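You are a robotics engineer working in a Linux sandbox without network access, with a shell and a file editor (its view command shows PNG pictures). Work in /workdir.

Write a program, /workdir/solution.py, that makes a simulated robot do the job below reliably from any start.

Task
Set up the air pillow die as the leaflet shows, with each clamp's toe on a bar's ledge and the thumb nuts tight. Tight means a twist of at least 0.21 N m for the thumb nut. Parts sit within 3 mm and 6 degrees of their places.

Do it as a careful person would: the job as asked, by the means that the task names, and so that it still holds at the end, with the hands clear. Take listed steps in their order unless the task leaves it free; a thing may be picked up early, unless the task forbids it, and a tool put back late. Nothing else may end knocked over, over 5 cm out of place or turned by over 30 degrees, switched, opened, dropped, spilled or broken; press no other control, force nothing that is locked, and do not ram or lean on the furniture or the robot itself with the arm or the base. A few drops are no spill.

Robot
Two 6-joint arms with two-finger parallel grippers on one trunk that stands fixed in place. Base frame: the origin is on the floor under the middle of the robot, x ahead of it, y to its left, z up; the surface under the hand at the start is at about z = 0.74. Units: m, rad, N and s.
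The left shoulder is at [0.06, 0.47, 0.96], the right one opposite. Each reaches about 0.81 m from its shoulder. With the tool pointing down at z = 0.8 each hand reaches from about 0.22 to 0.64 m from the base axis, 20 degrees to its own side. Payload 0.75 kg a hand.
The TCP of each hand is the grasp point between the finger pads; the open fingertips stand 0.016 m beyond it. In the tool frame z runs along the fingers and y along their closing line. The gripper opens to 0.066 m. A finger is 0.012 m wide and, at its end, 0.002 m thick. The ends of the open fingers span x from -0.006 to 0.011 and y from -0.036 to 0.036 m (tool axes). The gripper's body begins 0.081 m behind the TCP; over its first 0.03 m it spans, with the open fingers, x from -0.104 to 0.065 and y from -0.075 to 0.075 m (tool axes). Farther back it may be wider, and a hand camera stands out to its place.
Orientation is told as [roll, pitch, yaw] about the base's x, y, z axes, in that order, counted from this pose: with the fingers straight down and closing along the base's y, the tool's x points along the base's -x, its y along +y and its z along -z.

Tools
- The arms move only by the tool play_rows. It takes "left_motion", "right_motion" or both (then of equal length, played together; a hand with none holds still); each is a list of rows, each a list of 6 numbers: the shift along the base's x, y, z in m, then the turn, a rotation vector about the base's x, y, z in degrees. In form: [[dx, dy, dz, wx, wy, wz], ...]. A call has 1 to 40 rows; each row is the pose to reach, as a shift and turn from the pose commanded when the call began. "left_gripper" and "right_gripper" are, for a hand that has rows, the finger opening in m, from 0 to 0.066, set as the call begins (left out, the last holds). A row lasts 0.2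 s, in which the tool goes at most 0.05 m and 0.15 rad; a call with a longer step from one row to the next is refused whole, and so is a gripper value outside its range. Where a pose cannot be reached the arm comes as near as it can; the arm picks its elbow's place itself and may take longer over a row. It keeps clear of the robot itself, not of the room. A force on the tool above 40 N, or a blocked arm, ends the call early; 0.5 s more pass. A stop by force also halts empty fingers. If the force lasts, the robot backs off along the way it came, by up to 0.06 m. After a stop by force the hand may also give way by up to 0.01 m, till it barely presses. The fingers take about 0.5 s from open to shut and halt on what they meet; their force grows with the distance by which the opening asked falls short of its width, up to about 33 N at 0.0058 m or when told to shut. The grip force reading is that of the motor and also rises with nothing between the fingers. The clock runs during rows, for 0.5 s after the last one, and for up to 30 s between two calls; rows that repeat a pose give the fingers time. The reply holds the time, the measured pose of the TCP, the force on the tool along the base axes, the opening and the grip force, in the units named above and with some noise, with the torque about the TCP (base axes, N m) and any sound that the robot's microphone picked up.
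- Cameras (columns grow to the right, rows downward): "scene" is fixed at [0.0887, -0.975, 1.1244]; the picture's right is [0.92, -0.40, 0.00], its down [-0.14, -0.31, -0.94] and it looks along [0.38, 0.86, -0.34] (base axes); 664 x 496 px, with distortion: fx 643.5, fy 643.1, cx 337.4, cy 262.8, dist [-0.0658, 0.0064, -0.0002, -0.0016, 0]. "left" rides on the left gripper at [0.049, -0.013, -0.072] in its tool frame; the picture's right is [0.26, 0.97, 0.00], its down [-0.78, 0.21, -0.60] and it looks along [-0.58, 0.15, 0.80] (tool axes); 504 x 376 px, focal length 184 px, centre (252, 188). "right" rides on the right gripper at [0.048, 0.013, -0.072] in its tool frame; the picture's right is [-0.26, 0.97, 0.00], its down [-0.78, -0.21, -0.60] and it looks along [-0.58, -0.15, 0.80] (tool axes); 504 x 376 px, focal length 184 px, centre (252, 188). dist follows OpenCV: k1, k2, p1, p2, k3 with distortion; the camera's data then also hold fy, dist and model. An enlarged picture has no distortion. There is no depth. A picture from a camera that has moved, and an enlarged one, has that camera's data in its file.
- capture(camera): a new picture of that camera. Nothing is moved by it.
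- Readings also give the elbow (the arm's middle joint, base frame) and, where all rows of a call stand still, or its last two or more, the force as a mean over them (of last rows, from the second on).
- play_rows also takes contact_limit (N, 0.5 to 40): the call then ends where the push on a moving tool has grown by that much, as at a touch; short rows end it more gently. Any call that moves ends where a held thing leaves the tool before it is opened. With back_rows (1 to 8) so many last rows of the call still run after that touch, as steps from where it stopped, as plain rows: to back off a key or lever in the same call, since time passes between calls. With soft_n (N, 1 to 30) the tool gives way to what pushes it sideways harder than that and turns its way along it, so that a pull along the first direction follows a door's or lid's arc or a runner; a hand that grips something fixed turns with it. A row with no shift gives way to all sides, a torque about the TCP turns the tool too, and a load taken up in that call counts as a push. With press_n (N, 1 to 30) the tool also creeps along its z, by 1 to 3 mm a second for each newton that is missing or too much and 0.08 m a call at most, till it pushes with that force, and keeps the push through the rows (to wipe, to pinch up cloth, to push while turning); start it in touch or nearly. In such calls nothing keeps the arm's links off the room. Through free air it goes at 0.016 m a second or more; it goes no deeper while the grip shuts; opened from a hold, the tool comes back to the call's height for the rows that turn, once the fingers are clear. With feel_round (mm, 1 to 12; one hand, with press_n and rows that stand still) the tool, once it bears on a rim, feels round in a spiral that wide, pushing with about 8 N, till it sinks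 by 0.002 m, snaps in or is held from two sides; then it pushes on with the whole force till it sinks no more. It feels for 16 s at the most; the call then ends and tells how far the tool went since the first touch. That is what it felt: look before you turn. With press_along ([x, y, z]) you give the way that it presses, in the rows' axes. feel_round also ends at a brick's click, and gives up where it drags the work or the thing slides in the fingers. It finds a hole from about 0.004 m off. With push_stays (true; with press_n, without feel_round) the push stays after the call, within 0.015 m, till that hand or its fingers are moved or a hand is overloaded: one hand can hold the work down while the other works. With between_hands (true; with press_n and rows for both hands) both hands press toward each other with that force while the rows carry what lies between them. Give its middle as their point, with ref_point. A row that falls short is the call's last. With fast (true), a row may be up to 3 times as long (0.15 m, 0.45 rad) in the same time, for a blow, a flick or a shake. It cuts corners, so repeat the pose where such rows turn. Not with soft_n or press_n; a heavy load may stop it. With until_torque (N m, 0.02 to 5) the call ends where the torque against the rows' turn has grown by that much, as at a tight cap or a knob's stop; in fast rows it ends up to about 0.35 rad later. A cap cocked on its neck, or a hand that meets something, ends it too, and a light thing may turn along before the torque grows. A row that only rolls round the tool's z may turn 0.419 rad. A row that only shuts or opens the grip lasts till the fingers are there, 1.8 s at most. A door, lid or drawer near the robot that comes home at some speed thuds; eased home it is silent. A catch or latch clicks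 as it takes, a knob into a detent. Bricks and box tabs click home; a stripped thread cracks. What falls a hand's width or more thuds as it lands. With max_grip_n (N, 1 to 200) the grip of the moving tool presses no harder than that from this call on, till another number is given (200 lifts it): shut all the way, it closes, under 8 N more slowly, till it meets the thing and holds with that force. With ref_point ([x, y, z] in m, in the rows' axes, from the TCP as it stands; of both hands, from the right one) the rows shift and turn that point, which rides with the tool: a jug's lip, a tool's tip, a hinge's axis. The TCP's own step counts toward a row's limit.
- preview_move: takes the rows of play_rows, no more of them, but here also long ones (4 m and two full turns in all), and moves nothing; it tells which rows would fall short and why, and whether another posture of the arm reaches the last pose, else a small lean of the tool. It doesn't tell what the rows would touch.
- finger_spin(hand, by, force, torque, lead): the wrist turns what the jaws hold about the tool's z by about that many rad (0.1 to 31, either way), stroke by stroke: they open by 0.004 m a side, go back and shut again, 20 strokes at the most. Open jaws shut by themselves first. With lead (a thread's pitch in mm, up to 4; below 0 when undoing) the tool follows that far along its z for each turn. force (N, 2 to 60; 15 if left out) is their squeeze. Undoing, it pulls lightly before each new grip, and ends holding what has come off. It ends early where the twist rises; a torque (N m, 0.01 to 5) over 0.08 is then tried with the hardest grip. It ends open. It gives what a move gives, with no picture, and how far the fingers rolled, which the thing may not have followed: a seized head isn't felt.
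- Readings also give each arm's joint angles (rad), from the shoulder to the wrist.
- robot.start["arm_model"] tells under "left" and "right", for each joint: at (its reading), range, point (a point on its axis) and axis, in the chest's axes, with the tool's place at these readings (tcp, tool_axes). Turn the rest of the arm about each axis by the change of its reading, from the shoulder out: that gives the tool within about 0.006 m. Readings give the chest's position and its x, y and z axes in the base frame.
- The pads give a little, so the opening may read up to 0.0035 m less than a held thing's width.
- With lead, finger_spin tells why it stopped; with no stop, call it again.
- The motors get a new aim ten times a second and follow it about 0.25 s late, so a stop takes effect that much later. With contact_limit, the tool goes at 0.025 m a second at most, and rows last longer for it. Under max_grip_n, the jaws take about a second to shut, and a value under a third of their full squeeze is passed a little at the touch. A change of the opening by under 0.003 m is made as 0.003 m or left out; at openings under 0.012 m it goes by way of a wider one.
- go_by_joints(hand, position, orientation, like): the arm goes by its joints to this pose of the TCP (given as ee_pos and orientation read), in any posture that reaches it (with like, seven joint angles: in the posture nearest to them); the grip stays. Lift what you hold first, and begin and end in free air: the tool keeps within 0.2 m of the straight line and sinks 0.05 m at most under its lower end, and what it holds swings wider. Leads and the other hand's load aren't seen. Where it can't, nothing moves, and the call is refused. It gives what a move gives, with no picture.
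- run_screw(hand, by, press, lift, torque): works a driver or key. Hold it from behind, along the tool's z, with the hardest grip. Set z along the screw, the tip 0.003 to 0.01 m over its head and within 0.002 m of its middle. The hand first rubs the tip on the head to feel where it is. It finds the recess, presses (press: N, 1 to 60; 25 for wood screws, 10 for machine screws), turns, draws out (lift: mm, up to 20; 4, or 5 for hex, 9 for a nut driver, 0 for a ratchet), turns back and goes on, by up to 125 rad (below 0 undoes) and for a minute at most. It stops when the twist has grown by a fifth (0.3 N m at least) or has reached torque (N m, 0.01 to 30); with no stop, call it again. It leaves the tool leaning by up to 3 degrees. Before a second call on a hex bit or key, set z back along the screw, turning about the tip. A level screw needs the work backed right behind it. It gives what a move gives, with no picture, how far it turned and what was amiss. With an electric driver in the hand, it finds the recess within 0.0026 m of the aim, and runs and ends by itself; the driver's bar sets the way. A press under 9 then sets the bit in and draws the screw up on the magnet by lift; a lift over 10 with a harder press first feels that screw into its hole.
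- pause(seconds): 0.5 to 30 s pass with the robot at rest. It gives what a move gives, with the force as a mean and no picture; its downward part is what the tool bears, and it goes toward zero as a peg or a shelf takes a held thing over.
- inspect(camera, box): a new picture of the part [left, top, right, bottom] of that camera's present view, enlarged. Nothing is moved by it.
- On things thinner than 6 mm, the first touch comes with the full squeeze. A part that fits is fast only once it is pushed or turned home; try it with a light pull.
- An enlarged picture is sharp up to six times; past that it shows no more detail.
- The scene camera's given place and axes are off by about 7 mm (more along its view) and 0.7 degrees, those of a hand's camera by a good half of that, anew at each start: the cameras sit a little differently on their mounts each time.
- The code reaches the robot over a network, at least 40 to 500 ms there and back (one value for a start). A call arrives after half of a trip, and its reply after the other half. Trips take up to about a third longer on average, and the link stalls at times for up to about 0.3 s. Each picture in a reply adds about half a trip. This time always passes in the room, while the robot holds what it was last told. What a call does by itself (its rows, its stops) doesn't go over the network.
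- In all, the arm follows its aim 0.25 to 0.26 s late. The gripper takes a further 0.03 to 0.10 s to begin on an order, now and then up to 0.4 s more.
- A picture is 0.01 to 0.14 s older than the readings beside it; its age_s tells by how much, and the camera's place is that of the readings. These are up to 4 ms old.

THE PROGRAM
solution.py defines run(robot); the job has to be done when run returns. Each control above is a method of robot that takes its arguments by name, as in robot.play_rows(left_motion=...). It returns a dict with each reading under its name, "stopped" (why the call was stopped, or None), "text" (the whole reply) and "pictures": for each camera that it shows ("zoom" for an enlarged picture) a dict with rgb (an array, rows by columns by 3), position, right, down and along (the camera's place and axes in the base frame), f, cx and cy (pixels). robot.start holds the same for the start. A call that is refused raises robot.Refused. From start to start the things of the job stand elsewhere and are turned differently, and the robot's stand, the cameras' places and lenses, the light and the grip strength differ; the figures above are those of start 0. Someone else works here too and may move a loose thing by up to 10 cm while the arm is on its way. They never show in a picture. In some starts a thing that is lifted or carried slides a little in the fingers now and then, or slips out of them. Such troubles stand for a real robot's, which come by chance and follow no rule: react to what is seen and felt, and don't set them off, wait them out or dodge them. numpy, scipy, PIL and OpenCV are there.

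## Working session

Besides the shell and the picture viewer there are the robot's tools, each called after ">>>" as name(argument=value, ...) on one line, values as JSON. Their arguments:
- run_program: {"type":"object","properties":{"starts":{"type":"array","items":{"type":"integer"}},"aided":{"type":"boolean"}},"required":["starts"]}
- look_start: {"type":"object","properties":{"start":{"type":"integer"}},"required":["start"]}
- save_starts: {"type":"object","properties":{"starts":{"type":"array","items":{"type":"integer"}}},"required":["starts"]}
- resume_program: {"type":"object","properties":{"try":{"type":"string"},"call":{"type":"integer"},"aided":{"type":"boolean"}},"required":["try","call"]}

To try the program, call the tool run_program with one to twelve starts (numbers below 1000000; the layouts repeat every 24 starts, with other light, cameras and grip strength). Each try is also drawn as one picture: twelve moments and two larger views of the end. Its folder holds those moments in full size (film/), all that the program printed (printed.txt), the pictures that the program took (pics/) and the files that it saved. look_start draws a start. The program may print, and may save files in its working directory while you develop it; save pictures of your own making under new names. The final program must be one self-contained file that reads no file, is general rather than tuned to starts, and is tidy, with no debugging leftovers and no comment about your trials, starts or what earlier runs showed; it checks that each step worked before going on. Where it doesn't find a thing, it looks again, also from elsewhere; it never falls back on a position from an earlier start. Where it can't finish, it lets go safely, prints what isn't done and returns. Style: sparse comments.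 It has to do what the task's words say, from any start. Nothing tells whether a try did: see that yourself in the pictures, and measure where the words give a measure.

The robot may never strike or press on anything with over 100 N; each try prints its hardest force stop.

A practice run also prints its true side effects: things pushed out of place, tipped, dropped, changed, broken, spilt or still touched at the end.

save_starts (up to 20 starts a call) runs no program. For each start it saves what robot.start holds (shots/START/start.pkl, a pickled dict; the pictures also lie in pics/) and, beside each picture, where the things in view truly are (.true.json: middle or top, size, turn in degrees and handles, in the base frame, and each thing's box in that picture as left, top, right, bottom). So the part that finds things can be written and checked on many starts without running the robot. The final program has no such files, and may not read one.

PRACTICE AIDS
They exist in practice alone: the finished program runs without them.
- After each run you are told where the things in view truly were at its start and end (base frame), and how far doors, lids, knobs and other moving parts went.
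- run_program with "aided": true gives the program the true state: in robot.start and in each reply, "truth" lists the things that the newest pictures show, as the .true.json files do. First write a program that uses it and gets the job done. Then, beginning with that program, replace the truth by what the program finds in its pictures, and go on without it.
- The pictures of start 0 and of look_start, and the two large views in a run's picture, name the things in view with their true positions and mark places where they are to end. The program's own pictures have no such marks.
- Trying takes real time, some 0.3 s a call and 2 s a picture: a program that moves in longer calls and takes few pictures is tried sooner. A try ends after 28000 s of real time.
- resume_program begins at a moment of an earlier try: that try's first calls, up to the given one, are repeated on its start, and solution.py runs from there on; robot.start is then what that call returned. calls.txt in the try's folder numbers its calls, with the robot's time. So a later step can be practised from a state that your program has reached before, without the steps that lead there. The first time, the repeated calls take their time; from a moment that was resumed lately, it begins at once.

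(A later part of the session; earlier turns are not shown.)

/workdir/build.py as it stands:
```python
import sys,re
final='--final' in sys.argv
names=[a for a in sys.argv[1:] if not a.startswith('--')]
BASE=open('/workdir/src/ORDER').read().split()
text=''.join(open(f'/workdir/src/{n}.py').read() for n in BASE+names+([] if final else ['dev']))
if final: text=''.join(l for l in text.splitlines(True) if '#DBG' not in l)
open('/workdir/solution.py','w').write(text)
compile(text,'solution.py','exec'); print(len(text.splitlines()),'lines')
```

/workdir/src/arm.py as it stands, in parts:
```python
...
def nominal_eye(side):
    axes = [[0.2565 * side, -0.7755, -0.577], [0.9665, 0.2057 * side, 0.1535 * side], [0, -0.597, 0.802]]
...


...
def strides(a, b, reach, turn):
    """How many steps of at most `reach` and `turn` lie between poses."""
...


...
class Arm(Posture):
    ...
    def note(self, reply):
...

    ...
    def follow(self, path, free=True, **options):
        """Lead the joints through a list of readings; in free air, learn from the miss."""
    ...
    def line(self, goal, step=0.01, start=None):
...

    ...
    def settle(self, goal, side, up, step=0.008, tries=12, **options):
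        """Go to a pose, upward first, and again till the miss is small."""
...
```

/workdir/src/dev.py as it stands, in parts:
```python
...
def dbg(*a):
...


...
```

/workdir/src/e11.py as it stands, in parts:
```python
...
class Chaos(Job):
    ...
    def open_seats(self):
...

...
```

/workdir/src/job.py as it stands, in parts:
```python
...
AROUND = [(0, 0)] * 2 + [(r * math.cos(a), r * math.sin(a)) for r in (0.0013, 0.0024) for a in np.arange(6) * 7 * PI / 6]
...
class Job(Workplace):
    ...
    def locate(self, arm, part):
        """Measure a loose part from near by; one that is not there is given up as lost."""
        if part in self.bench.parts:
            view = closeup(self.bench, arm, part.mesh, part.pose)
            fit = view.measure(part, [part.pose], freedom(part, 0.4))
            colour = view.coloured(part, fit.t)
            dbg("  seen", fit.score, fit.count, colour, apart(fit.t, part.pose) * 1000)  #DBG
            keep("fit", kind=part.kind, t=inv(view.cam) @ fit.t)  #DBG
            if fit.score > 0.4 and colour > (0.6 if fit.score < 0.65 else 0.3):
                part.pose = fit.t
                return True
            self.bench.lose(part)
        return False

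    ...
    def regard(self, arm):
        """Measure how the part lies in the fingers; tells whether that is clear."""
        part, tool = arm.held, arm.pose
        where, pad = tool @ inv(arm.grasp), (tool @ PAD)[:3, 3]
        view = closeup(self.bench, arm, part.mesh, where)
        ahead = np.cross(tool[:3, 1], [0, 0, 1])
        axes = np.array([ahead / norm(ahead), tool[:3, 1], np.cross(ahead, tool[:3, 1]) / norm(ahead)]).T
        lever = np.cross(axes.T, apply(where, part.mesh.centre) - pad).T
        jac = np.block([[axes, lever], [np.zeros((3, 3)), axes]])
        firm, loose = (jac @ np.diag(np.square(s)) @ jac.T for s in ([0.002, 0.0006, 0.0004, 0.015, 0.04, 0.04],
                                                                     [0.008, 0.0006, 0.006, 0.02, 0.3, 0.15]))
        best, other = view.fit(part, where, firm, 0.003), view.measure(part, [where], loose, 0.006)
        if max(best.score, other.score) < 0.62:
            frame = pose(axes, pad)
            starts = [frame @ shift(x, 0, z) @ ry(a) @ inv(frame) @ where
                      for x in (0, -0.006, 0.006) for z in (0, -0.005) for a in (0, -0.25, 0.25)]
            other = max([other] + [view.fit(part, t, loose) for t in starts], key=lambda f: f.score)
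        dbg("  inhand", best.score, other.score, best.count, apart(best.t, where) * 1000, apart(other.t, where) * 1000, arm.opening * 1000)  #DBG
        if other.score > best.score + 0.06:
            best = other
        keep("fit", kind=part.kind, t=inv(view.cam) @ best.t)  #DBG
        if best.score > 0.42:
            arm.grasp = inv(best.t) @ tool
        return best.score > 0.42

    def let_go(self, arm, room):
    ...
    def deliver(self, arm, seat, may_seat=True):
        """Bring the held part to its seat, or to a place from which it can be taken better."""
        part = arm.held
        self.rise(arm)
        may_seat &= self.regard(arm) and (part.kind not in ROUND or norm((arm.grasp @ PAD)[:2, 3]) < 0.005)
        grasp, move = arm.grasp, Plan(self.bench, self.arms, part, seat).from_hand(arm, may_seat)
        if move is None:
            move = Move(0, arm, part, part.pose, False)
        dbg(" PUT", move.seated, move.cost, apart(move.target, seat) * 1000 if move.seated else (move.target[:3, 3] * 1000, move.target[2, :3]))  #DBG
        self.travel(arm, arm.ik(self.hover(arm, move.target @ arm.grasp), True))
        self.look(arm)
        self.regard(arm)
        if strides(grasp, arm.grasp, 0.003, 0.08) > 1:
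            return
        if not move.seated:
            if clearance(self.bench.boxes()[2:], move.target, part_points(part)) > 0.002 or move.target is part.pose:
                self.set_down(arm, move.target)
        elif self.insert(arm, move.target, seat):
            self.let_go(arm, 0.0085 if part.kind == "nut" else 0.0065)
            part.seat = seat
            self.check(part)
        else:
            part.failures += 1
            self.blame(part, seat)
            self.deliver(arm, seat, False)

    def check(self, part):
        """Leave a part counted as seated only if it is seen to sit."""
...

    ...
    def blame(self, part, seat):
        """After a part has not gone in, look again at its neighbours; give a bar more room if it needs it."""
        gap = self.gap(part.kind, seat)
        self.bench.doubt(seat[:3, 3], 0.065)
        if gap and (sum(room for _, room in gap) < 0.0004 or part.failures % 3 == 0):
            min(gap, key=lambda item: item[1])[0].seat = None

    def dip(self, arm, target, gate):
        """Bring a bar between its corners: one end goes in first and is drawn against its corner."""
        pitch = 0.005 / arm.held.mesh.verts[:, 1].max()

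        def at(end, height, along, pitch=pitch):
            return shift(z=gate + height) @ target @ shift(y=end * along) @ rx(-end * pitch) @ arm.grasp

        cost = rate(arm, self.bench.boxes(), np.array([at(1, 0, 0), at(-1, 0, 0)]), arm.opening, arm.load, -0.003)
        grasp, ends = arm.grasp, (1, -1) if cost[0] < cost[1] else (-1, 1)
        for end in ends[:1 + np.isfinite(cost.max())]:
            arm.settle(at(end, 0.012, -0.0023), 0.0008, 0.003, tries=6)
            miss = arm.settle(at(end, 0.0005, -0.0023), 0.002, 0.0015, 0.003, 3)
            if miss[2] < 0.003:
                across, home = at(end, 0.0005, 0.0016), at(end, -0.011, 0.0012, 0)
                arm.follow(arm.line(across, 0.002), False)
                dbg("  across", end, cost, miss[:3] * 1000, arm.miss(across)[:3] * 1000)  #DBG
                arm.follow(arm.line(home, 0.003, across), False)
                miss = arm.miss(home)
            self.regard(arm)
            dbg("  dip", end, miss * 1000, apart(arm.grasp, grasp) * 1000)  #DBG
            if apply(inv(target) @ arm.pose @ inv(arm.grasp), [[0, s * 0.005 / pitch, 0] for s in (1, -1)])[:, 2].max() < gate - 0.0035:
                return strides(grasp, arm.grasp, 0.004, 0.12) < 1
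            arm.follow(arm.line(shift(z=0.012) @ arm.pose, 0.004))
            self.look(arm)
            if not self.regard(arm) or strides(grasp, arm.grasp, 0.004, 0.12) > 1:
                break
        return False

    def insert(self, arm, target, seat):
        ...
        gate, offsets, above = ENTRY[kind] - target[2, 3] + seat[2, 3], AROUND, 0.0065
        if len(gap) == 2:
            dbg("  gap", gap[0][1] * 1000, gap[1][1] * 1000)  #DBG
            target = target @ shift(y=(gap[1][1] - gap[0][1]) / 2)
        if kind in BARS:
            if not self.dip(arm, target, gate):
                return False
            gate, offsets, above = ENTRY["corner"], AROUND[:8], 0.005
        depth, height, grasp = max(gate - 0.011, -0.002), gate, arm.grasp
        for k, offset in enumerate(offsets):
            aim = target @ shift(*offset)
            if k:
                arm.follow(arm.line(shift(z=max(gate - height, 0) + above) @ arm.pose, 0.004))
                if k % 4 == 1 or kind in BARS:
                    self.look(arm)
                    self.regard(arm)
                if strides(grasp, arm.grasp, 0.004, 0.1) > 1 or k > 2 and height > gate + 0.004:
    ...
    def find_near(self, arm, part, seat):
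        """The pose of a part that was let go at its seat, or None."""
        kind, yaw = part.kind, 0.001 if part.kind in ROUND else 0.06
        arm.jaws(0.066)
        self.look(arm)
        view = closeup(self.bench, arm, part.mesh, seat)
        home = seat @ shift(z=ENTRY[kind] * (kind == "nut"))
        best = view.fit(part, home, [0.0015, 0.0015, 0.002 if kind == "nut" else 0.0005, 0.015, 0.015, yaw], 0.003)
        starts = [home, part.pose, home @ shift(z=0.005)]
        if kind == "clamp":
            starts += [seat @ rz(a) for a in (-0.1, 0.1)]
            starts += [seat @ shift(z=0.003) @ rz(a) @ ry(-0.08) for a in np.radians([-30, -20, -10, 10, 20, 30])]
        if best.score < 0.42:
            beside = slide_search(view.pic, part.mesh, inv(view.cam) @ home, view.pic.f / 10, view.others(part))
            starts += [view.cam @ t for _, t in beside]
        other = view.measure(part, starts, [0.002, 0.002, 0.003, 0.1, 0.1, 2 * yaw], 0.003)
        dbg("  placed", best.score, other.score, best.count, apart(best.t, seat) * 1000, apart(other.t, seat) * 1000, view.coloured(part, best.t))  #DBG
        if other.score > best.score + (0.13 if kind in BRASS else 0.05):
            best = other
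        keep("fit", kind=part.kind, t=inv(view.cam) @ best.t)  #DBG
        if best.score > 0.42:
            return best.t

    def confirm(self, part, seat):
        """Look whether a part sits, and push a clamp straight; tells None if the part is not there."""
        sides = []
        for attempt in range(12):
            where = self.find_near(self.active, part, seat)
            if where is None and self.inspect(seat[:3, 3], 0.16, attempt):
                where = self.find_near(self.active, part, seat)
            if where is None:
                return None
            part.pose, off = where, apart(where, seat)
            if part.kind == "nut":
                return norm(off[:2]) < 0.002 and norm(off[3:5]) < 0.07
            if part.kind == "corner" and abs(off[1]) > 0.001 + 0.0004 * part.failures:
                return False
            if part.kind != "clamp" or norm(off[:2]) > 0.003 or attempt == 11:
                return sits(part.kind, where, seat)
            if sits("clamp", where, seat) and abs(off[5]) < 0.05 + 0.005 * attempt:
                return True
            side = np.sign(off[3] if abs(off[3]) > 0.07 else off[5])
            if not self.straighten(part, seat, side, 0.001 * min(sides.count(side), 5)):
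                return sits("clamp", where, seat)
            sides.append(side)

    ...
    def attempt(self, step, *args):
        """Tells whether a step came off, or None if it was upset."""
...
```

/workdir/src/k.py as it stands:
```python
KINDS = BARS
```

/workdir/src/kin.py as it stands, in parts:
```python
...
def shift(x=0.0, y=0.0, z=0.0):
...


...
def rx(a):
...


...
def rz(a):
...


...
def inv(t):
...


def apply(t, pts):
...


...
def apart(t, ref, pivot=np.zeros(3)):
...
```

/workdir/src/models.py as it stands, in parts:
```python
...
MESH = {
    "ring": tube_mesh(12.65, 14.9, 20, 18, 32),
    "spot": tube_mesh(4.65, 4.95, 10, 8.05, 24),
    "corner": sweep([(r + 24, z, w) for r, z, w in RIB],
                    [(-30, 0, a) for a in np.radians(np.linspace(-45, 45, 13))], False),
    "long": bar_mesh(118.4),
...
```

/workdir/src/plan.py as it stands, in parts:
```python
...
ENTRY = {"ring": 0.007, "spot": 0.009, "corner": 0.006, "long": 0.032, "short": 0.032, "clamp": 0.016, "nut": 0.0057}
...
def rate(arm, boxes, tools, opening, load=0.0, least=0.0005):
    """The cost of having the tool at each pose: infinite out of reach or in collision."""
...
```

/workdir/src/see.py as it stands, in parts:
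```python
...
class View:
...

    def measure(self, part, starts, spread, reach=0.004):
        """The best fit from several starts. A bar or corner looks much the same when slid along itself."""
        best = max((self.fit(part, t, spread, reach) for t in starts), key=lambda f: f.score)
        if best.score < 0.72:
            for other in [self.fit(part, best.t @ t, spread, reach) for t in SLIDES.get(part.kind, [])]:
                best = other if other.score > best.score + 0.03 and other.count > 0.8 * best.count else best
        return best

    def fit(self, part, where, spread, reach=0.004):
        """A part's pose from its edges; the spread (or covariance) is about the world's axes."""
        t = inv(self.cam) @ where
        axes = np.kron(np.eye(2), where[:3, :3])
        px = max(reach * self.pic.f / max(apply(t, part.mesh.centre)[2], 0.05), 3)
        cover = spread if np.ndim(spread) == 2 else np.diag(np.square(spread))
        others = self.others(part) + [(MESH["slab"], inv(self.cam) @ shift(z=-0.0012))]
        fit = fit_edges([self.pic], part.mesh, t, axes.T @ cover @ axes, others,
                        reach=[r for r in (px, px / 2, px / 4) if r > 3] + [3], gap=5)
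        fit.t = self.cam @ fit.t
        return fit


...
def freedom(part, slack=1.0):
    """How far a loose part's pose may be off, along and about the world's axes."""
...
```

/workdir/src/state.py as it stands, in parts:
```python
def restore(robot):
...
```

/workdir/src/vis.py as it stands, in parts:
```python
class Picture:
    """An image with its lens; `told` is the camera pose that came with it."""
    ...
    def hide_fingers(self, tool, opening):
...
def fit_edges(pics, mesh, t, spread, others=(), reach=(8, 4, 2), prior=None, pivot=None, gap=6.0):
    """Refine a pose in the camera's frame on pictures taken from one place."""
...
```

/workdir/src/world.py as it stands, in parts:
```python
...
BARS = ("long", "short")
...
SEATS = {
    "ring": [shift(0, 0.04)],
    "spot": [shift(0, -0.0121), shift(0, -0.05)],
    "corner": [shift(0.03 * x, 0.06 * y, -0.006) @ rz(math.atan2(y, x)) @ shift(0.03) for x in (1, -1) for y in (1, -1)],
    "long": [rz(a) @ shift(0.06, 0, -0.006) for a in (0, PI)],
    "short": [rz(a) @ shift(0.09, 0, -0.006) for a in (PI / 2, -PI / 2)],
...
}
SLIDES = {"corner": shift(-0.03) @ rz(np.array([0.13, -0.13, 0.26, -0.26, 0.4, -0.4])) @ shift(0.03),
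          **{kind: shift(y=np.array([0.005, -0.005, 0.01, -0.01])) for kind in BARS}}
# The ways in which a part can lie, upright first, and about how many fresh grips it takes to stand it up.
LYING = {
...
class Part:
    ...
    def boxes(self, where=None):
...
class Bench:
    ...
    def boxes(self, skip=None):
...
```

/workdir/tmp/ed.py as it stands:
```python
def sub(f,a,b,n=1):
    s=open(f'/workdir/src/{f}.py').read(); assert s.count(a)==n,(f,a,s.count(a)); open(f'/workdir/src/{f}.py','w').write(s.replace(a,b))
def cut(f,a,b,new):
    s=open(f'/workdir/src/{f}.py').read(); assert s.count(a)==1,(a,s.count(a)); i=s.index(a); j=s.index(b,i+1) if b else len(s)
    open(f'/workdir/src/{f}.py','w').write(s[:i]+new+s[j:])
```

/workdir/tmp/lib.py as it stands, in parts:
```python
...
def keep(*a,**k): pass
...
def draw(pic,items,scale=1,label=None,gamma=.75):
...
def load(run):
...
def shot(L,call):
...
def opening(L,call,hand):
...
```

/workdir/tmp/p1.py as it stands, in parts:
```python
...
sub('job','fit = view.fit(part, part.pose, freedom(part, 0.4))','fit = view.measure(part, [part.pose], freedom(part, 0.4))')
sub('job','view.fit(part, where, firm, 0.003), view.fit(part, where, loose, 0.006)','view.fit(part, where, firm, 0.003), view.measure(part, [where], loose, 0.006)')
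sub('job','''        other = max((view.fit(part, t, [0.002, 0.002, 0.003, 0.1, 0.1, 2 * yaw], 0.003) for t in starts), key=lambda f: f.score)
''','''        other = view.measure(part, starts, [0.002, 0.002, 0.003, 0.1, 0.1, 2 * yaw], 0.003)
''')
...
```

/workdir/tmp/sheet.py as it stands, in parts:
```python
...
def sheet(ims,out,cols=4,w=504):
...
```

>>> resume_program(try="027_start118", call=739)

```text
start 118: the program ran to its end; ended at 1376 s after 0 calls; force stops 0; side effects: none; picture: runs/030_start118/film.png
truly, at the start (base frame, m): corner electrode middle [0.606, 0.363, 0.756], turned -77.0 degrees; corner electrode middle [0.647, 0.204, 0.756], turned 14.0 degrees; corner electrode middle [0.504, 0.143, 0.756], turned -41.0 degrees; corner electrode middle [0.504, 0.325, 0.756], turned -41.0 degrees; long bar electrode middle [0.684, 0.357, 0.756], turned 88.0 degrees; toe clamp middle [0.345, -0.089, 0.745], turned -35.0 degrees; short bar electrode middle [0.5, 0.219, 0.756], turned -32.0 degrees; toe clamp middle [0.386, -0.428, 0.745], turned -43.0 degrees; long bar electrode middle [0.395, 0.278, 0.756], turned -12.0 degrees; toe clamp middle [0.34, -0.319, 0.745], turned -22.0 degrees; short bar electrode middle [0.502, 0.428, 0.756], turned -174.0 degrees; toe clamp middle [0.405, -0.277, 0.745], turned 173.0 degrees; valve ring electrode middle [0.47, -0.309, 0.753], turned -38.0 degrees; spot electrode middle [0.634, -0.436, 0.753], turned 145.0 degrees; spot electrode middle [0.459, -0.227, 0.753], turned 126.0 degrees; thumb nut middle [0.619, -0.247, 0.747], turned 21.0 degrees
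truly, at the end (base frame, m): corner electrode middle [0.571, -0.132, 0.766], turned -92.0 degrees; corner electrode middle [0.469, 0.031, 0.766], turned 90.0 degrees; corner electrode middle [0.471, -0.133, 0.766], turned -174.0 degrees; corner electrode middle [0.568, 0.034, 0.766], turned 8.0 degrees; long bar electrode middle [0.583, -0.049, 0.766], turned -90.0 degrees; toe clamp middle [0.345, -0.089, 0.745], turned -35.0 degrees; short bar electrode middle [0.435, 0.172, 0.756], turned 10.0 degrees; toe clamp middle [0.386, -0.428, 0.745], turned -43.0 degrees; long bar electrode middle [0.457, -0.051, 0.766], turned 90.0 degrees; toe clamp middle [0.34, -0.319, 0.745], turned -22.0 degrees; short bar electrode middle [0.502, 0.428, 0.756], turned -174.0 degrees; toe clamp middle [0.405, -0.277, 0.745], turned 173.0 degrees; valve ring electrode middle [0.52, -0.011, 0.769], turned -73.0 degrees; spot electrode middle [0.52, -0.1, 0.769], turned -180.0 degrees; spot electrode middle [0.52, -0.062, 0.769], turned 96.0 degrees; thumb nut middle [0.619, -0.247, 0.747], turned 21.0 degrees
calls 1 real 0 cpu 1
```

```bash
cd /workdir; python tmp/sh.py 027_start118 170 800 search identify seen inhand closed PUT along tuck | cut -c1-1200; cat src/e11.py | head -20
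```

```text
[171] placed 0.73 0.73 [0.05 0.02 -0.63 -0.35 -5.85 -0.02] 
[171] MOVE corner ('left', True, (1.3), 31, 0.01, 0) [-16 193 0.1] [51 81 -6.] 305  [174] gone corner [-16 193 0.1] 0.0  [184] sized corner True [43 193 0.32] [0.01 0. 1.] 0 0.7 [(114, 1, [0.0, 0.0, 1.0]), (104, 0, [0.0, 0.0, 1.0])]  
[184] MOVE corner ('left', True, (1.3), 31, 0.01, 0) [-16 375 -0.1] [51 81 -6.] 330  [208] down 0 6.0 [0.42 -0.34 -0.06] [216] placed 0.73 0.75 [-0.19 -0.25 0.01 -0.17 -2.15 -1.43] 
[216] MOVE corner ('left', False, (2.6), 0, 0.01, 0) [86 413 -0.1] [51 -81 -6.] 379  
[235] MOVE corner ('right', True, (0.7), 18, 0.01, 0) [-172 80 0.] [51 -81 -6.] 415  [257] down 0 6.0 [0.47 0.34 0.19] [263] placed 0.77 0.75 [-0.15 0.19 0.16 -1.54 -1.22 0.25] 
[263] MOVE corner ('left', True, (2.1), 25, 0.01, 0) [127 253 -0.28] [-51 81 -6.] 460  [285] down 0 6.0 [0.55 -0.21 0.17] [290] placed 0.69 0.68 [-0.67 0.11 0.22 -0.9 -1.87 3.05] 
[290] MOVE corner ('left', False, (2.7), 18, 0.01, 0) [43 193 0.32] [-51 -81 -6.] 504  
[306] MOVE corner ('right', True, (0.6), 10, 0.01, 0) [-172 48 0.] [-51 -81 -6.] 536  [325] down 0 6.0 [0.57 -0.12 0.51] [330] placed 0.77 0.77 [-0.32 0.75 0.39 -0. -3.79 37] 
[330] MOVE long ('left', False, (13), 31, 0.01, 42) [163 407 -0.4] [60 0. -6.] 577  
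[400] MOVE long ('right', True, (6.7), 43, 0.01, 0) [-172 160 0.] [60 0. -6.] 738  [420] gap 0.55 0.47  [430] down 0 31 [-1.63 1.56 21] [527] placed 0.89 0.89 [-0.12 -0.44 -0.37 -0.91 -2.58 0.] [532] placed 0.81 0.83 [-0.5 -0.16 -0.34 -4.78 -3.54 -0.] [539] placed 0.87 0.87 [0.45 0.57 0.66 0.95 -4.63 14] [544] placed 0.86 0.86 [-0.32 0.34 0.58 -0.93 -2.18 -1.41] 
[544] MOVE long ('right', True, (7.6), 43, 0.01, 0) [-43 -240 0.] [60 0. -6.] 1070  [556] gap 0.34 1.58  [560] down 0 31 [0.35 0.19 17] [571] down 0 6.0 [0.33 3.7 2.15] [572] down 0 6.0 [0.28 3.2 -0.05] [581] placed 0.72 0.71 [-0.13 -0.2 0.3 -9.23 -2.35 -4.91] 
[581] MOVE long None None [-60 0. -6.] 1127  [594] sized long True [-124 328 0.16] [0. -0. 1.] 0 0.8 [(197, 1, [0.0, -0.0, 1.0]), (178, 0, [0.0, -0.0, 1.0]), (46, 0, [-0.4, -0.0, - 
[594] MOVE long ('left', False, (2.5), 0, 0.01, 0) [-124 328 0.16] [-60 0. -6.] 1152  
[612] MOVE long ('right', True, (0.8), 18, 0.01, 0) [-172 80 0.] [-60 0. -6.] 1184  [626] gap 0.21 1.26  [635] down 0 32 [-2.54 -0.97 15] [642] down 0 6.0 [0.32 -1.54 0.39] [647] placed 0.8 0.81 [-0.24 -0.52 0.41 1.68 2.99 0.57] 
[647] MOVE short ('left', True, (1.2), 18, 0.01, 0) [-19 269 -0.34] [0. 90 -6.] 1238  [661] gap 0.51 0.41  [667] down 0 32 [3.05 -2.37 31] [668] down 0 32 [2.22 -3.25 28] [686] placed 0.9 0.9 [0.14 -0.53 -0.04 3.09 -0. 0.01] [691] placed 0.82 0.77 [0.47 -0.72 0.29 -3.66 -0.81 20] [696] placed 0.9 0.91 [-0.03 0.13 0.61 1.94 -3.62 8.34] [702] placed 0.96 0.95 [0.77 0.86 0.19 -0.63 -1.37 -4.83] [707] placed 0.86 0.91 [0.03 2.68 0.57 3.2 -1.7 1.34] 
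[707] MOVE long ('right', True, (1.8), 18, 0.01, 0) [-63 -2.64 10] [-60 0. -6.] 1323  [727] gap 0.57 1.26  [730] down 0 32 [-0.18 0.08 19] [734] down 0 6.0 [-0.32 -0.73 1.09] [739] placed 0.84 0.86 [-0.53 0.61 0.22 1.62 -0.45 -1.54] 
[739] MOVE short ('left', True, (1.3), 18, 0.01, 0) [-15 480 0.91] [0. 90 -6.] 1374  [752] gap 1.36 0.9  [758] down 0 32 [3.48 -2.36 31] [759] down 0 32 [2.36 -2.82 28] [774] placed 0.9 0.9 [-0.2 -0.26 0.25 4.62 1.42 0.01] [779] placed 0.79 0.8 [0.31 0.51 0.46 -0.86 -1. 22] [784] placed 0.89 0.9 [0.01 -0.2 0.78 1.49 -4.27 7.58] [790] placed 0.96 0.96 [0.6 0.86 -0.04 1.58 -0.18 -2.8] [793] plate? 0.81 245 [-0.04 -0.09 -2.77 0.9 1.58 -1.21]  [796] placed 0.95 0.96 [0. 0.46 0.21 0.61 -5.15 -0.56] 
[796] MOVE short ('left', True, (2.1), 25, 0.01, 0) [-86 224 0.] [0. 90 -6.] 1472 


CAP = 2600
PICKED = [("ring", 0), ("spot", 0), ("corner", 2), ("corner", 3), ("long", 1), ("short", 0), ("clamp", 2), ("clamp", 1), ("nut", 2), ("nut", 1)]


class Chaos(Job):
    def deliver(self, arm, seat, may_seat=True):
        if self.due:
            self.due, rng, kind = False, self.rng, arm.held.kind
            self.rise(arm)
            boxes, cloud = self.bench.boxes(), self.cloud(arm)
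            for _ in range(200):
                place = rng.uniform([-.13, -.17], [.1, .17]) if rng.random() < .6 else arm.pose[:2, 3] * rng.uniform(.5, 1) + rng.normal(0, .02, 2)
                t = shift(*place, 0) @ shift(*-arm.pose[:2, 3], 0) @ arm.pose @ ry(rng.uniform(-.8, .8)) @ rx(rng.uniform(-.5, .5) * (kind in BARS))
                t = self.hover(arm, shift(z=-.1) @ t)
                if arm.slack(arm.ik(t)) > .05 and clearance(boxes, t, cloud) > .008 and t[2, 2] < -.55 and place[0] > -.17:
                    self.travel(arm, arm.ik(t))
                    break
            dbg("CHAOS", kind, (arm.pose @ inv(arm.grasp))[:3, 3] * 1000, (arm.pose @ inv(arm.grasp))[2, :3])
```

```bash
cd /workdir/tmp; cat > t3.py <<'EOF'
from lib import *
L,N=load(sys.argv[1]); ims=[]
calls=[int(c) for c in sys.argv[2:]]
for n in N:
    if n['tag']=='fit' and n['call'] in calls:
        pic=Picture(shot(L,n['call'])); hand=L[n['call']][1]['camera']
        pic.hide_fingers(inv(nominal_eye(1 if hand=='left' else -1)),opening(L,n['call'],hand))
        out=[]
        for a in np.arange(-0.24,0.25,0.04):
            t=n['t']@shift(-0.03)@rz(a)@shift(0.03)
            px=max(0.002*pic.f/apply(t,MESH['corner'].centre)[2],3)
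            f=fit_edges([pic],MESH['corner'],t,[.002,.002,.002,.05,.05,.05],reach=[r for r in(px,px/2,px/4) if r>3]+[3],gap=5)
            out.append('%.2f/%d(%d)'%(f.score,f.count,round(np.degrees(apart(f.t,n['t'])[5]))))
        print(n['call'],n['kind'],*out)
        ims.append(draw(pic,[(MESH['corner'],n['t'])],1,n['call']))
cv2.imwrite('a.png',sheet(ims,2) if len(ims)>1 else ims[0])
EOF
cat sheet.py; python t3.py 027_start118 216 539 691 779
```

```text
import sys,pickle,cv2,numpy as np
def sheet(ims,out,cols=4,w=504):
    ims=[cv2.resize(i,(w,w*376//504),interpolation=cv2.INTER_AREA) for i in ims]
    while len(ims)%cols: ims.append(ims[0]*0)
    cv2.imwrite(out,np.vstack([np.hstack(ims[i:i+cols]) for i in range(0,len(ims),cols)]))
216 corner 0.38/259(-13) 0.38/261(-11) 0.40/271(-9) 0.43/288(-3) 0.43/287(-2) 0.71/303(0) 0.70/303(0) 0.71/303(0) 0.49/308(0) 0.39/316(2) 0.38/327(9) 0.38/344(13) 0.29/352(15)
539 corner 0.59/422(-14) 0.62/423(-11) 0.64/420(-8) 0.66/420(-6) 0.83/422(0) 0.84/419(0) 0.84/419(0) 0.84/419(0) 0.83/422(0) 0.65/419(7) 0.64/418(8) 0.61/417(12) 0.60/416(14)
691 corner 0.72/283(-12) 0.75/279(-10) 0.76/279(-9) 0.76/275(-7) 0.77/272(-5) 0.83/268(0) 0.83/268(0) 0.83/271(0) 0.94/261(6) 0.94/262(6) 0.94/261(6) 0.80/264(9) 0.76/263(13)
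779 corner 0.63/416(-13) 0.66/419(-11) 0.67/419(-9) 0.69/421(-7) 0.73/416(0) 0.75/424(0) 0.74/420(0) 0.73/424(0) 0.90/401(6) 0.90/401(6) 0.89/401(6) 0.71/411(11) 0.68/411(15)Traceback (most recent call last):
  File "/workdir/tmp/t3.py", line 16, in <module>
    cv2.imwrite('a.png',sheet(ims,2) if len(ims)>1 else ims[0])
                        ~~~~~^^^^^^^
  File "/workdir/tmp/sheet.py", line 5, in sheet
    cv2.imwrite(out,np.vstack([np.hstack(ims[i:i+cols]) for i in range(0,len(ims),cols)]))
    ~~~~~~~~~~~^^^^^^^^^^^^^^^^^^^^^^^^^^^^^^^^^^^^^^^^^^^^^^^^^^^^^^^^^^^^^^^^^^^^^^^^^^^
cv2.error: OpenCV(4.12.0) :-1: error: (-5:Bad argument) in function 'imwrite'
> Overload resolution failed:
>  - Expected 'filename' to be a str or path-like object
>  - Expected 'filename' to be a str or path-like object
```

View /workdir/tmp/a.png

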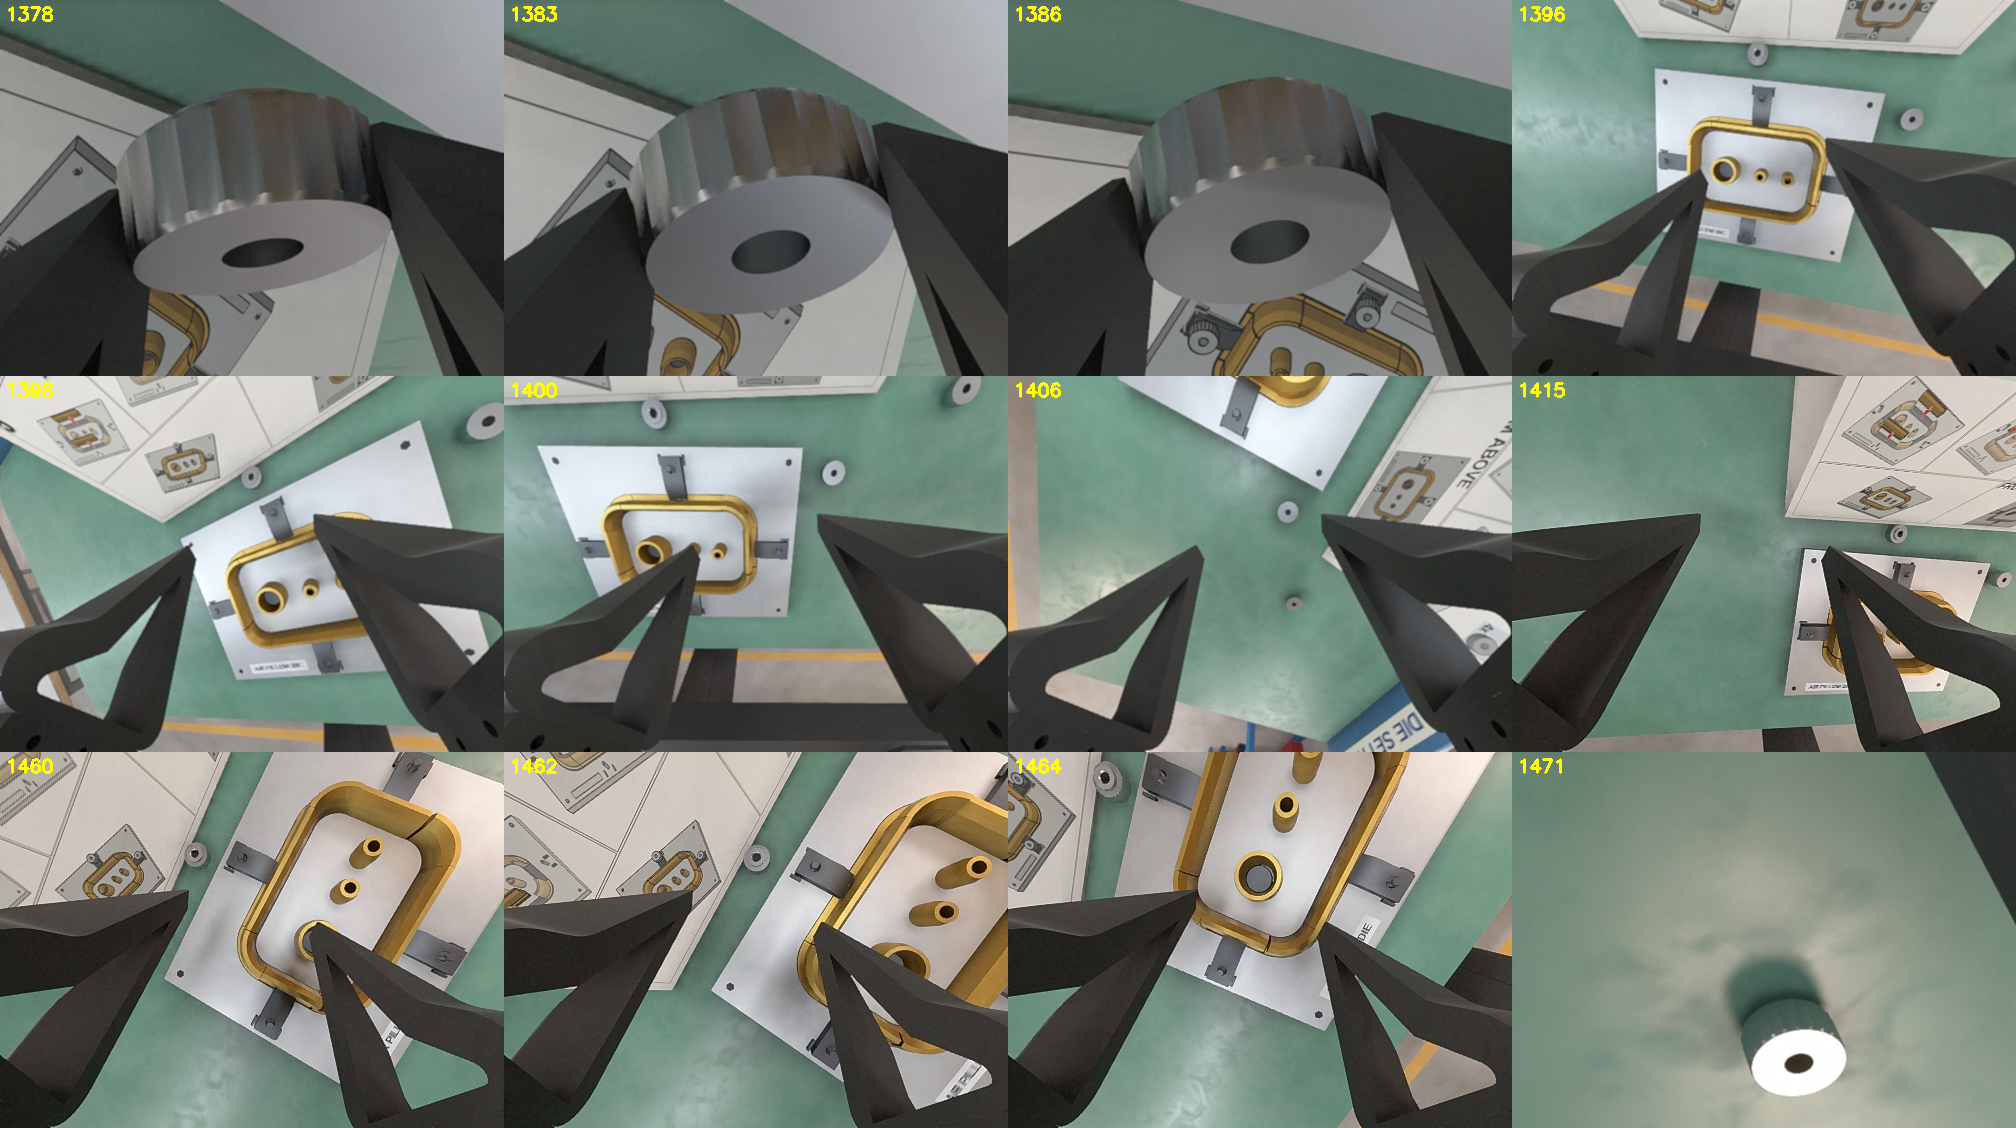

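```bash
cd /workdir; sed -i "s/^cv2.imwrite('a.png',sheet.*/sheet(ims,'a.png',2)/" tmp/t3.py; cat > tmp/p3.py <<'EOF'
import sys; sys.path.insert(0,'/workdir/tmp')
from ed import *
cut('see','    def measure(self, part, starts','    def fit(self, part, where','''    def slide(self, part, fit):
        """A bar or a corner looks much the same when slid along itself, so try that too."""
        others = [self.fit(part, fit.t @ t, [0.002] * 3 + [0.05] * 3, 0.0025) for t in SLIDES.get(part.kind, [])]
        other = max([f for f in others if f.count > 0.75 * fit.count], key=lambda f: f.score, default=fit)
        if other.score > fit.score + 0.03: dbg("  slid", part.kind, fit.score, other.score, apart(other.t, fit.t) * 1000)  #DBG
        return other if other.score > fit.score + 0.03 and strides(other.t, fit.t, 0.001, 1) > 1 else fit

''')
cut('world','SLIDES = {','# The ways in which','''SLIDES = {"corner": shift(-0.03) @ rz(np.r_[-3:0, 1:4] * 0.115) @ shift(0.03),
          **{kind: shift(y=np.r_[-2:0, 1:3] * 0.004) for kind in BARS}}
''')
sub('job','fit = view.measure(part, [part.pose], freedom(part, 0.4))','fit = view.fit(part, view.slide(part, view.fit(part, part.pose, freedom(part, 0.4))).t, freedom(part, 0.4))')
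sub('job','''            fit = view.fit(part, view.slide(part, view.fit(part, part.pose, freedom(part, 0.4))).t, freedom(part, 0.4))
''','''            fit = view.slide(part, view.fit(part, part.pose, freedom(part, 0.4)), freedom(part, 0.4))
''')
sub('see','def slide(self, part, fit):','def slide(self, part, fit, spread):')
sub('see','fit.t @ t, [0.002] * 3 + [0.05] * 3, 0.0025)','fit.t @ t, spread, 0.0025)')
sub('job','view.measure(part, [where], loose, 0.006)','view.fit(part, where, loose, 0.006)')
sub('job','''            best = other
        keep("fit", kind=part.kind, t=inv(view.cam) @ best.t)  #DBG
        if best.score > 0.42:
            arm.grasp''','''            best = other
        best = view.slide(part, best, firm if best.score > 0.55 else loose)
        keep("fit", kind=part.kind, t=inv(view.cam) @ best.t)  #DBG
        if best.score > 0.42:
            arm.grasp''')
sub('job','''        other = view.measure(part, starts, [0.002, 0.002, 0.003, 0.1, 0.1, 2 * yaw], 0.003)
''','''        other = max((view.fit(part, t, [0.002, 0.002, 0.003, 0.1, 0.1, 2 * yaw], 0.003) for t in starts), key=lambda f: f.score)
''')
sub('job','''            best = other
        keep("fit", kind=part.kind, t=inv(view.cam) @ best.t)  #DBG
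        if best.score > 0.42:
            return best.t''','''            best = other
        if kind == "corner":
            best = view.slide(part, best, [0.0015, 0.0015, 0.001, 0.02, 0.02, yaw])
        keep("fit", kind=part.kind, t=inv(view.cam) @ best.t)  #DBG
        if best.score > 0.42:
            return best.t''')
sub('job','0.001 + 0.0004 * part.failures:','0.001 * (1 + part.doubted) + 0.0004 * part.failures:')
sub('job','''            part.seat = seat
            self.check(part)
''','''            part.seat = seat
            self.check(part)
            for corner, _ in self.gap(part.kind, seat):
                corner.doubted = True
''')
sub('job','sum(room for _, room in gap) < 0.0004 or part.failures % 3 == 0','sum(room for _, room in gap) < -0.001 or part.failures % 3 == 0')
cut('job','    def dip(self, arm, target, gate):','        depth, height, grasp = max(gate','''    def dip(self, arm, target, seat):
        """Bring a bar between its corners, one end first; gives the pose to go on to, or None."""
        kind, grasp, half = arm.held.kind, arm.grasp, arm.held.mesh.verts[:, 1].max()
        gate, gap = ENTRY[kind] - target[2, 3] + seat[2, 3], [room for _, room in self.gap(kind, seat)]
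        room = dict(zip((-1, 1), gap if len(gap) == 2 else (0.0008, 0.0008)))

        def at(end, height, along, drop=0.005):
            return shift(z=gate + height) @ target @ shift(y=end * along) @ rx(-end * drop / half) @ arm.grasp

        cost = {end: rate(arm, self.bench.boxes(), at(end, 0, 0)[None], arm.opening, arm.load, -0.003)[0] for end in room}
        for end in sorted((e for e in room if cost[e] <= min(cost.values()) + 5), key=lambda e: cost[e] + 1000 * room[e]):
            first, last = room[end] - 0.0031, 0.0018 - room[-end]
            arm.settle(at(end, 0.012, first), 0.0008, 0.003, tries=6)
            if arm.settle(at(end, 0.0005, first), 0.002, 0.0015, 0.003, 3)[2] < 0.003:
                across = at(end, 0.0005, max(first, last))
                for _ in range(2):
                    arm.follow(arm.line(across, 0.002), False)
                dbg("  across", end, np.array(gap) * 1000, cost[1], cost[-1], apart(arm.pose @ inv(arm.grasp), across @ inv(arm.grasp))[:3] * 1000)  #DBG
                arm.follow(arm.line(at(end, -0.011, last - 0.0003, 0), 0.003), False)
            self.regard(arm)
            slid = strides(grasp, arm.grasp, 0.004, 0.12) > 1
            ends = apply(inv(target) @ arm.pose @ inv(arm.grasp), [[0, half, 0], [0, -half, 0]])
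            dbg("  dip", end, ends.ravel() * 1000, apart(arm.grasp, grasp) * 1000)  #DBG
            if ends[:, 2].max() < gate - 0.0035 and not slid:
                return target @ shift(y=end * (max(room[end], last) - room[-end]) / 2)
            arm.follow(arm.line(shift(z=0.012) @ arm.pose, 0.004))
            if slid:
                break

    def insert(self, arm, target, seat):
        """Lower the held part past each edge that can stop it."""
        kind = arm.held.kind
        gate, offsets, above = ENTRY[kind] - target[2, 3] + seat[2, 3], AROUND, 0.0065
        if kind in BARS:
            target, gate, offsets, above = self.dip(arm, target, seat), ENTRY["corner"], AROUND[:8], 0.005
        if target is None:
            return False
''')
EOF
python tmp/p3.py; grep -n "SEATS\|seat" src/e11.py | head; cat > src/e13.py <<'EOF'


def run(robot):
    job = restore(robot)
    for arm in job.arms: arm.note(robot.start)
    for p in job.bench.parts:
        if p.seat is not None:
            p.seat = next(s for s in SEATS[p.kind] if np.allclose(s, p.seat))
            p.doubted |= p.kind in DOUBT
    tries = 0
    while job.open_seats() and job.open_seats()[0][0] in KINDS and tries < TRIES:
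        tries += 1
        job.attempt(job.advance, *job.open_seats()[0])
EOF
echo 'KINDS, DOUBT, TRIES = BRASS, ["corner"], 20' > src/k.py;  python build.py job state e13 k
```

```text
8:    def deliver(self, arm, seat, may_seat=True):
23:        super().deliver(arm, seat, may_seat)
25:    def open_seats(self):
26:        return [] if self.bench.seated(self.now[1]) or self.active.reply["time_s"] > self.until else [self.now]
43:        job.now, job.due, job.until = (kind, SEATS[kind][i]), True, t0 + 300
47:        ok = bool(job.bench.seated(SEATS[kind][i]))
53:            if job.active.held: job.deliver(job.active, SEATS[kind][i], False)
2322 lines
```

>>> resume_program(try="027_start118", call=739)

```text
start 118: the program ran to its end; ended at 1735 s after 224 calls; force stops 0; side effects: none; picture: runs/031_start118/film.png
truly, at the start (base frame, m): corner electrode middle [0.606, 0.363, 0.756], turned -77.0 degrees; corner electrode middle [0.647, 0.204, 0.756], turned 14.0 degrees; corner electrode middle [0.504, 0.143, 0.756], turned -41.0 degrees; corner electrode middle [0.504, 0.325, 0.756], turned -41.0 degrees; long bar electrode middle [0.684, 0.357, 0.756], turned 88.0 degrees; toe clamp middle [0.345, -0.089, 0.745], turned -35.0 degrees; short bar electrode middle [0.5, 0.219, 0.756], turned -32.0 degrees; toe clamp middle [0.386, -0.428, 0.745], turned -43.0 degrees; long bar electrode middle [0.395, 0.278, 0.756], turned -12.0 degrees; toe clamp middle [0.34, -0.319, 0.745], turned -22.0 degrees; short bar electrode middle [0.502, 0.428, 0.756], turned -174.0 degrees; toe clamp middle [0.405, -0.277, 0.745], turned 173.0 degrees; valve ring electrode middle [0.47, -0.309, 0.753], turned -38.0 degrees; spot electrode middle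 [0.634, -0.436, 0.753], turned 145.0 degrees; spot electrode middle [0.459, -0.227, 0.753], turned 126.0 degrees; thumb nut middle [0.619, -0.247, 0.747], turned 21.0 degrees
truly, at the end (base frame, m): corner electrode middle [0.57, -0.133, 0.766], turned -94.0 degrees; corner electrode middle [0.469, 0.031, 0.766], turned 91.0 degrees; corner electrode middle [0.572, 0.03, 0.766], turned -3.0 degrees; corner electrode middle [0.469, -0.131, 0.766], turned -180.0 degrees; long bar electrode middle [0.583, -0.053, 0.766], turned -90.0 degrees; toe clamp middle [0.345, -0.089, 0.745], turned -35.0 degrees; short bar electrode middle [0.435, 0.172, 0.756], turned 10.0 degrees; toe clamp middle [0.386, -0.428, 0.745], turned -43.0 degrees; long bar electrode middle [0.457, -0.05, 0.766], turned 90.0 degrees; toe clamp middle [0.34, -0.319, 0.745], turned -22.0 degrees; short bar electrode middle [0.522, 0.043, 0.766], turned 0.0 degrees; toe clamp middle [0.405, -0.277, 0.745], turned 173.0 degrees; valve ring electrode middle [0.52, -0.011, 0.769], turned -73.0 degrees; spot electrode middle [0.52, -0.1, 0.769], turned -180.0 degrees; spot electrode middle [0.52, -0.062, 0.769], turned 96.0 degrees; thumb nut middle [0.619, -0.247, 0.747], turned 21.0 degrees
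calls 225 real 257 cpu 18
```

```bash
cd /workdir; python tmp/sh.py 031_start118 0 800 search identify seen closed PUT along tuck | cut -c1-1500
```

```text
[7] placed 0.74 0.75 [0.04 0.92 0.14 0.55 -4.65 27] [7] slid corner 0.74 0.88 [-0.3 3.13 0.44 0.54 1.14 104]  [12] placed 0.84 0.85 [0.44 -1.19 0.77 -0.13 0.22 -30] [18] placed 0.87 0.86 [0.01 -0.13 0.48 1.07 -2.18 6.03] [27] placed 0.71 0.44 [0.51 -0.4 0.42 -3.56 -2.84 -8.98] [27] slid corner 0.71 0.84 [-0.24 3.43 0.29 1.98 1.2 113]  
[27] MOVE corner ('left', True, (2.4), 31, 0.01, 0) [47 83 10] [51 81 -6.] 1403  [43] inhand 0.72 0.74 [46] inhand 0.74 0.73 [55] down 0 6.0 [3.03 1.06 6.29] [56] down 0 6.0 [4.55 -0.96 4.36] [59] inhand 0.56 0.68 [61] inhand 0.74 0.73 [64] inhand 0.78 0.79 [74] placed 0.89 0.89 [-0.23 -0.51 0.22 3.8 0.36 -0.01] [80] placed 0.85 0.84 [1.84 0.27 0.12 -1.63 -2.68 -5.05] 
[80] MOVE corner ('right', False, (4.1), 10, 0.01, 0) [-48 -83 10] [51 81 -6.] 1487  [94] inhand 0.73 0.72 [97] inhand 0.78 0.78 
[102] MOVE corner ('left', True, (2.3), 31, 0.01, 0) [-172 48 0.] [51 81 -6.] 1530  [113] inhand 0.72 0.68 [116] inhand 0.72 0.71 [122] down 0 6.0 [0.88 -0.69 2.29] [123] down 0 6.0 [1. -1.03 0.07] [132] placed 0.77 0.77 [0.06 -0.12 -0.01 0.75 -1.84 -13] 
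[132] MOVE corner ('left', False, (4.3), 10, 0.01, 0) [-0. 224 0.] [-51 -81 -6.] 1580  [143] inhand 0.78 0.78 [146] inhand 0.82 0.81 
[150] MOVE corner ('right', True, (2.6), 10, 0.01, 0) [-172 48 0.] [-51 -81 -6.] 1610  [164] inhand 0.74 0.75 [167] inhand 0.7 0.7 [175] down 0 6.0 [0.56 0.18 0.38] [180] placed 0.76 0.76 [-0.5 0.13 0.13 0.29 -5.74 7.71] 
[180] MOVE short ('left', True, (1.3), 18, 0.01, 0) [-15 480 0.91] [0. 90 -6.] 1660  [193] inhand 0.91 0.92 [196] inhand 0.85 0.85 [202] across 1 [0.98 0.74] 0.51 inf [-0.2 -1.84 1.85]  [204] inhand 0.84 0.84 [204] dip 1 [-1.75 29 22 -1.75 -28 22] [-0.02 0. 0.05 -0.38 -0.34 -0.02]  [209] down 0 6.0 [1.95 -0.39 0.5] [214] placed 0.88 0.88 [-0.33 -1.87 0.6 1.02 -2.96 2.83] [219] placed 0.92 0.91 [0.45 -0.06 0.52 -0.28 -2.69 13] [224] placed 0.92 0.92 [0.22 -1.11 0.37 0.19 0.8 -53]
```

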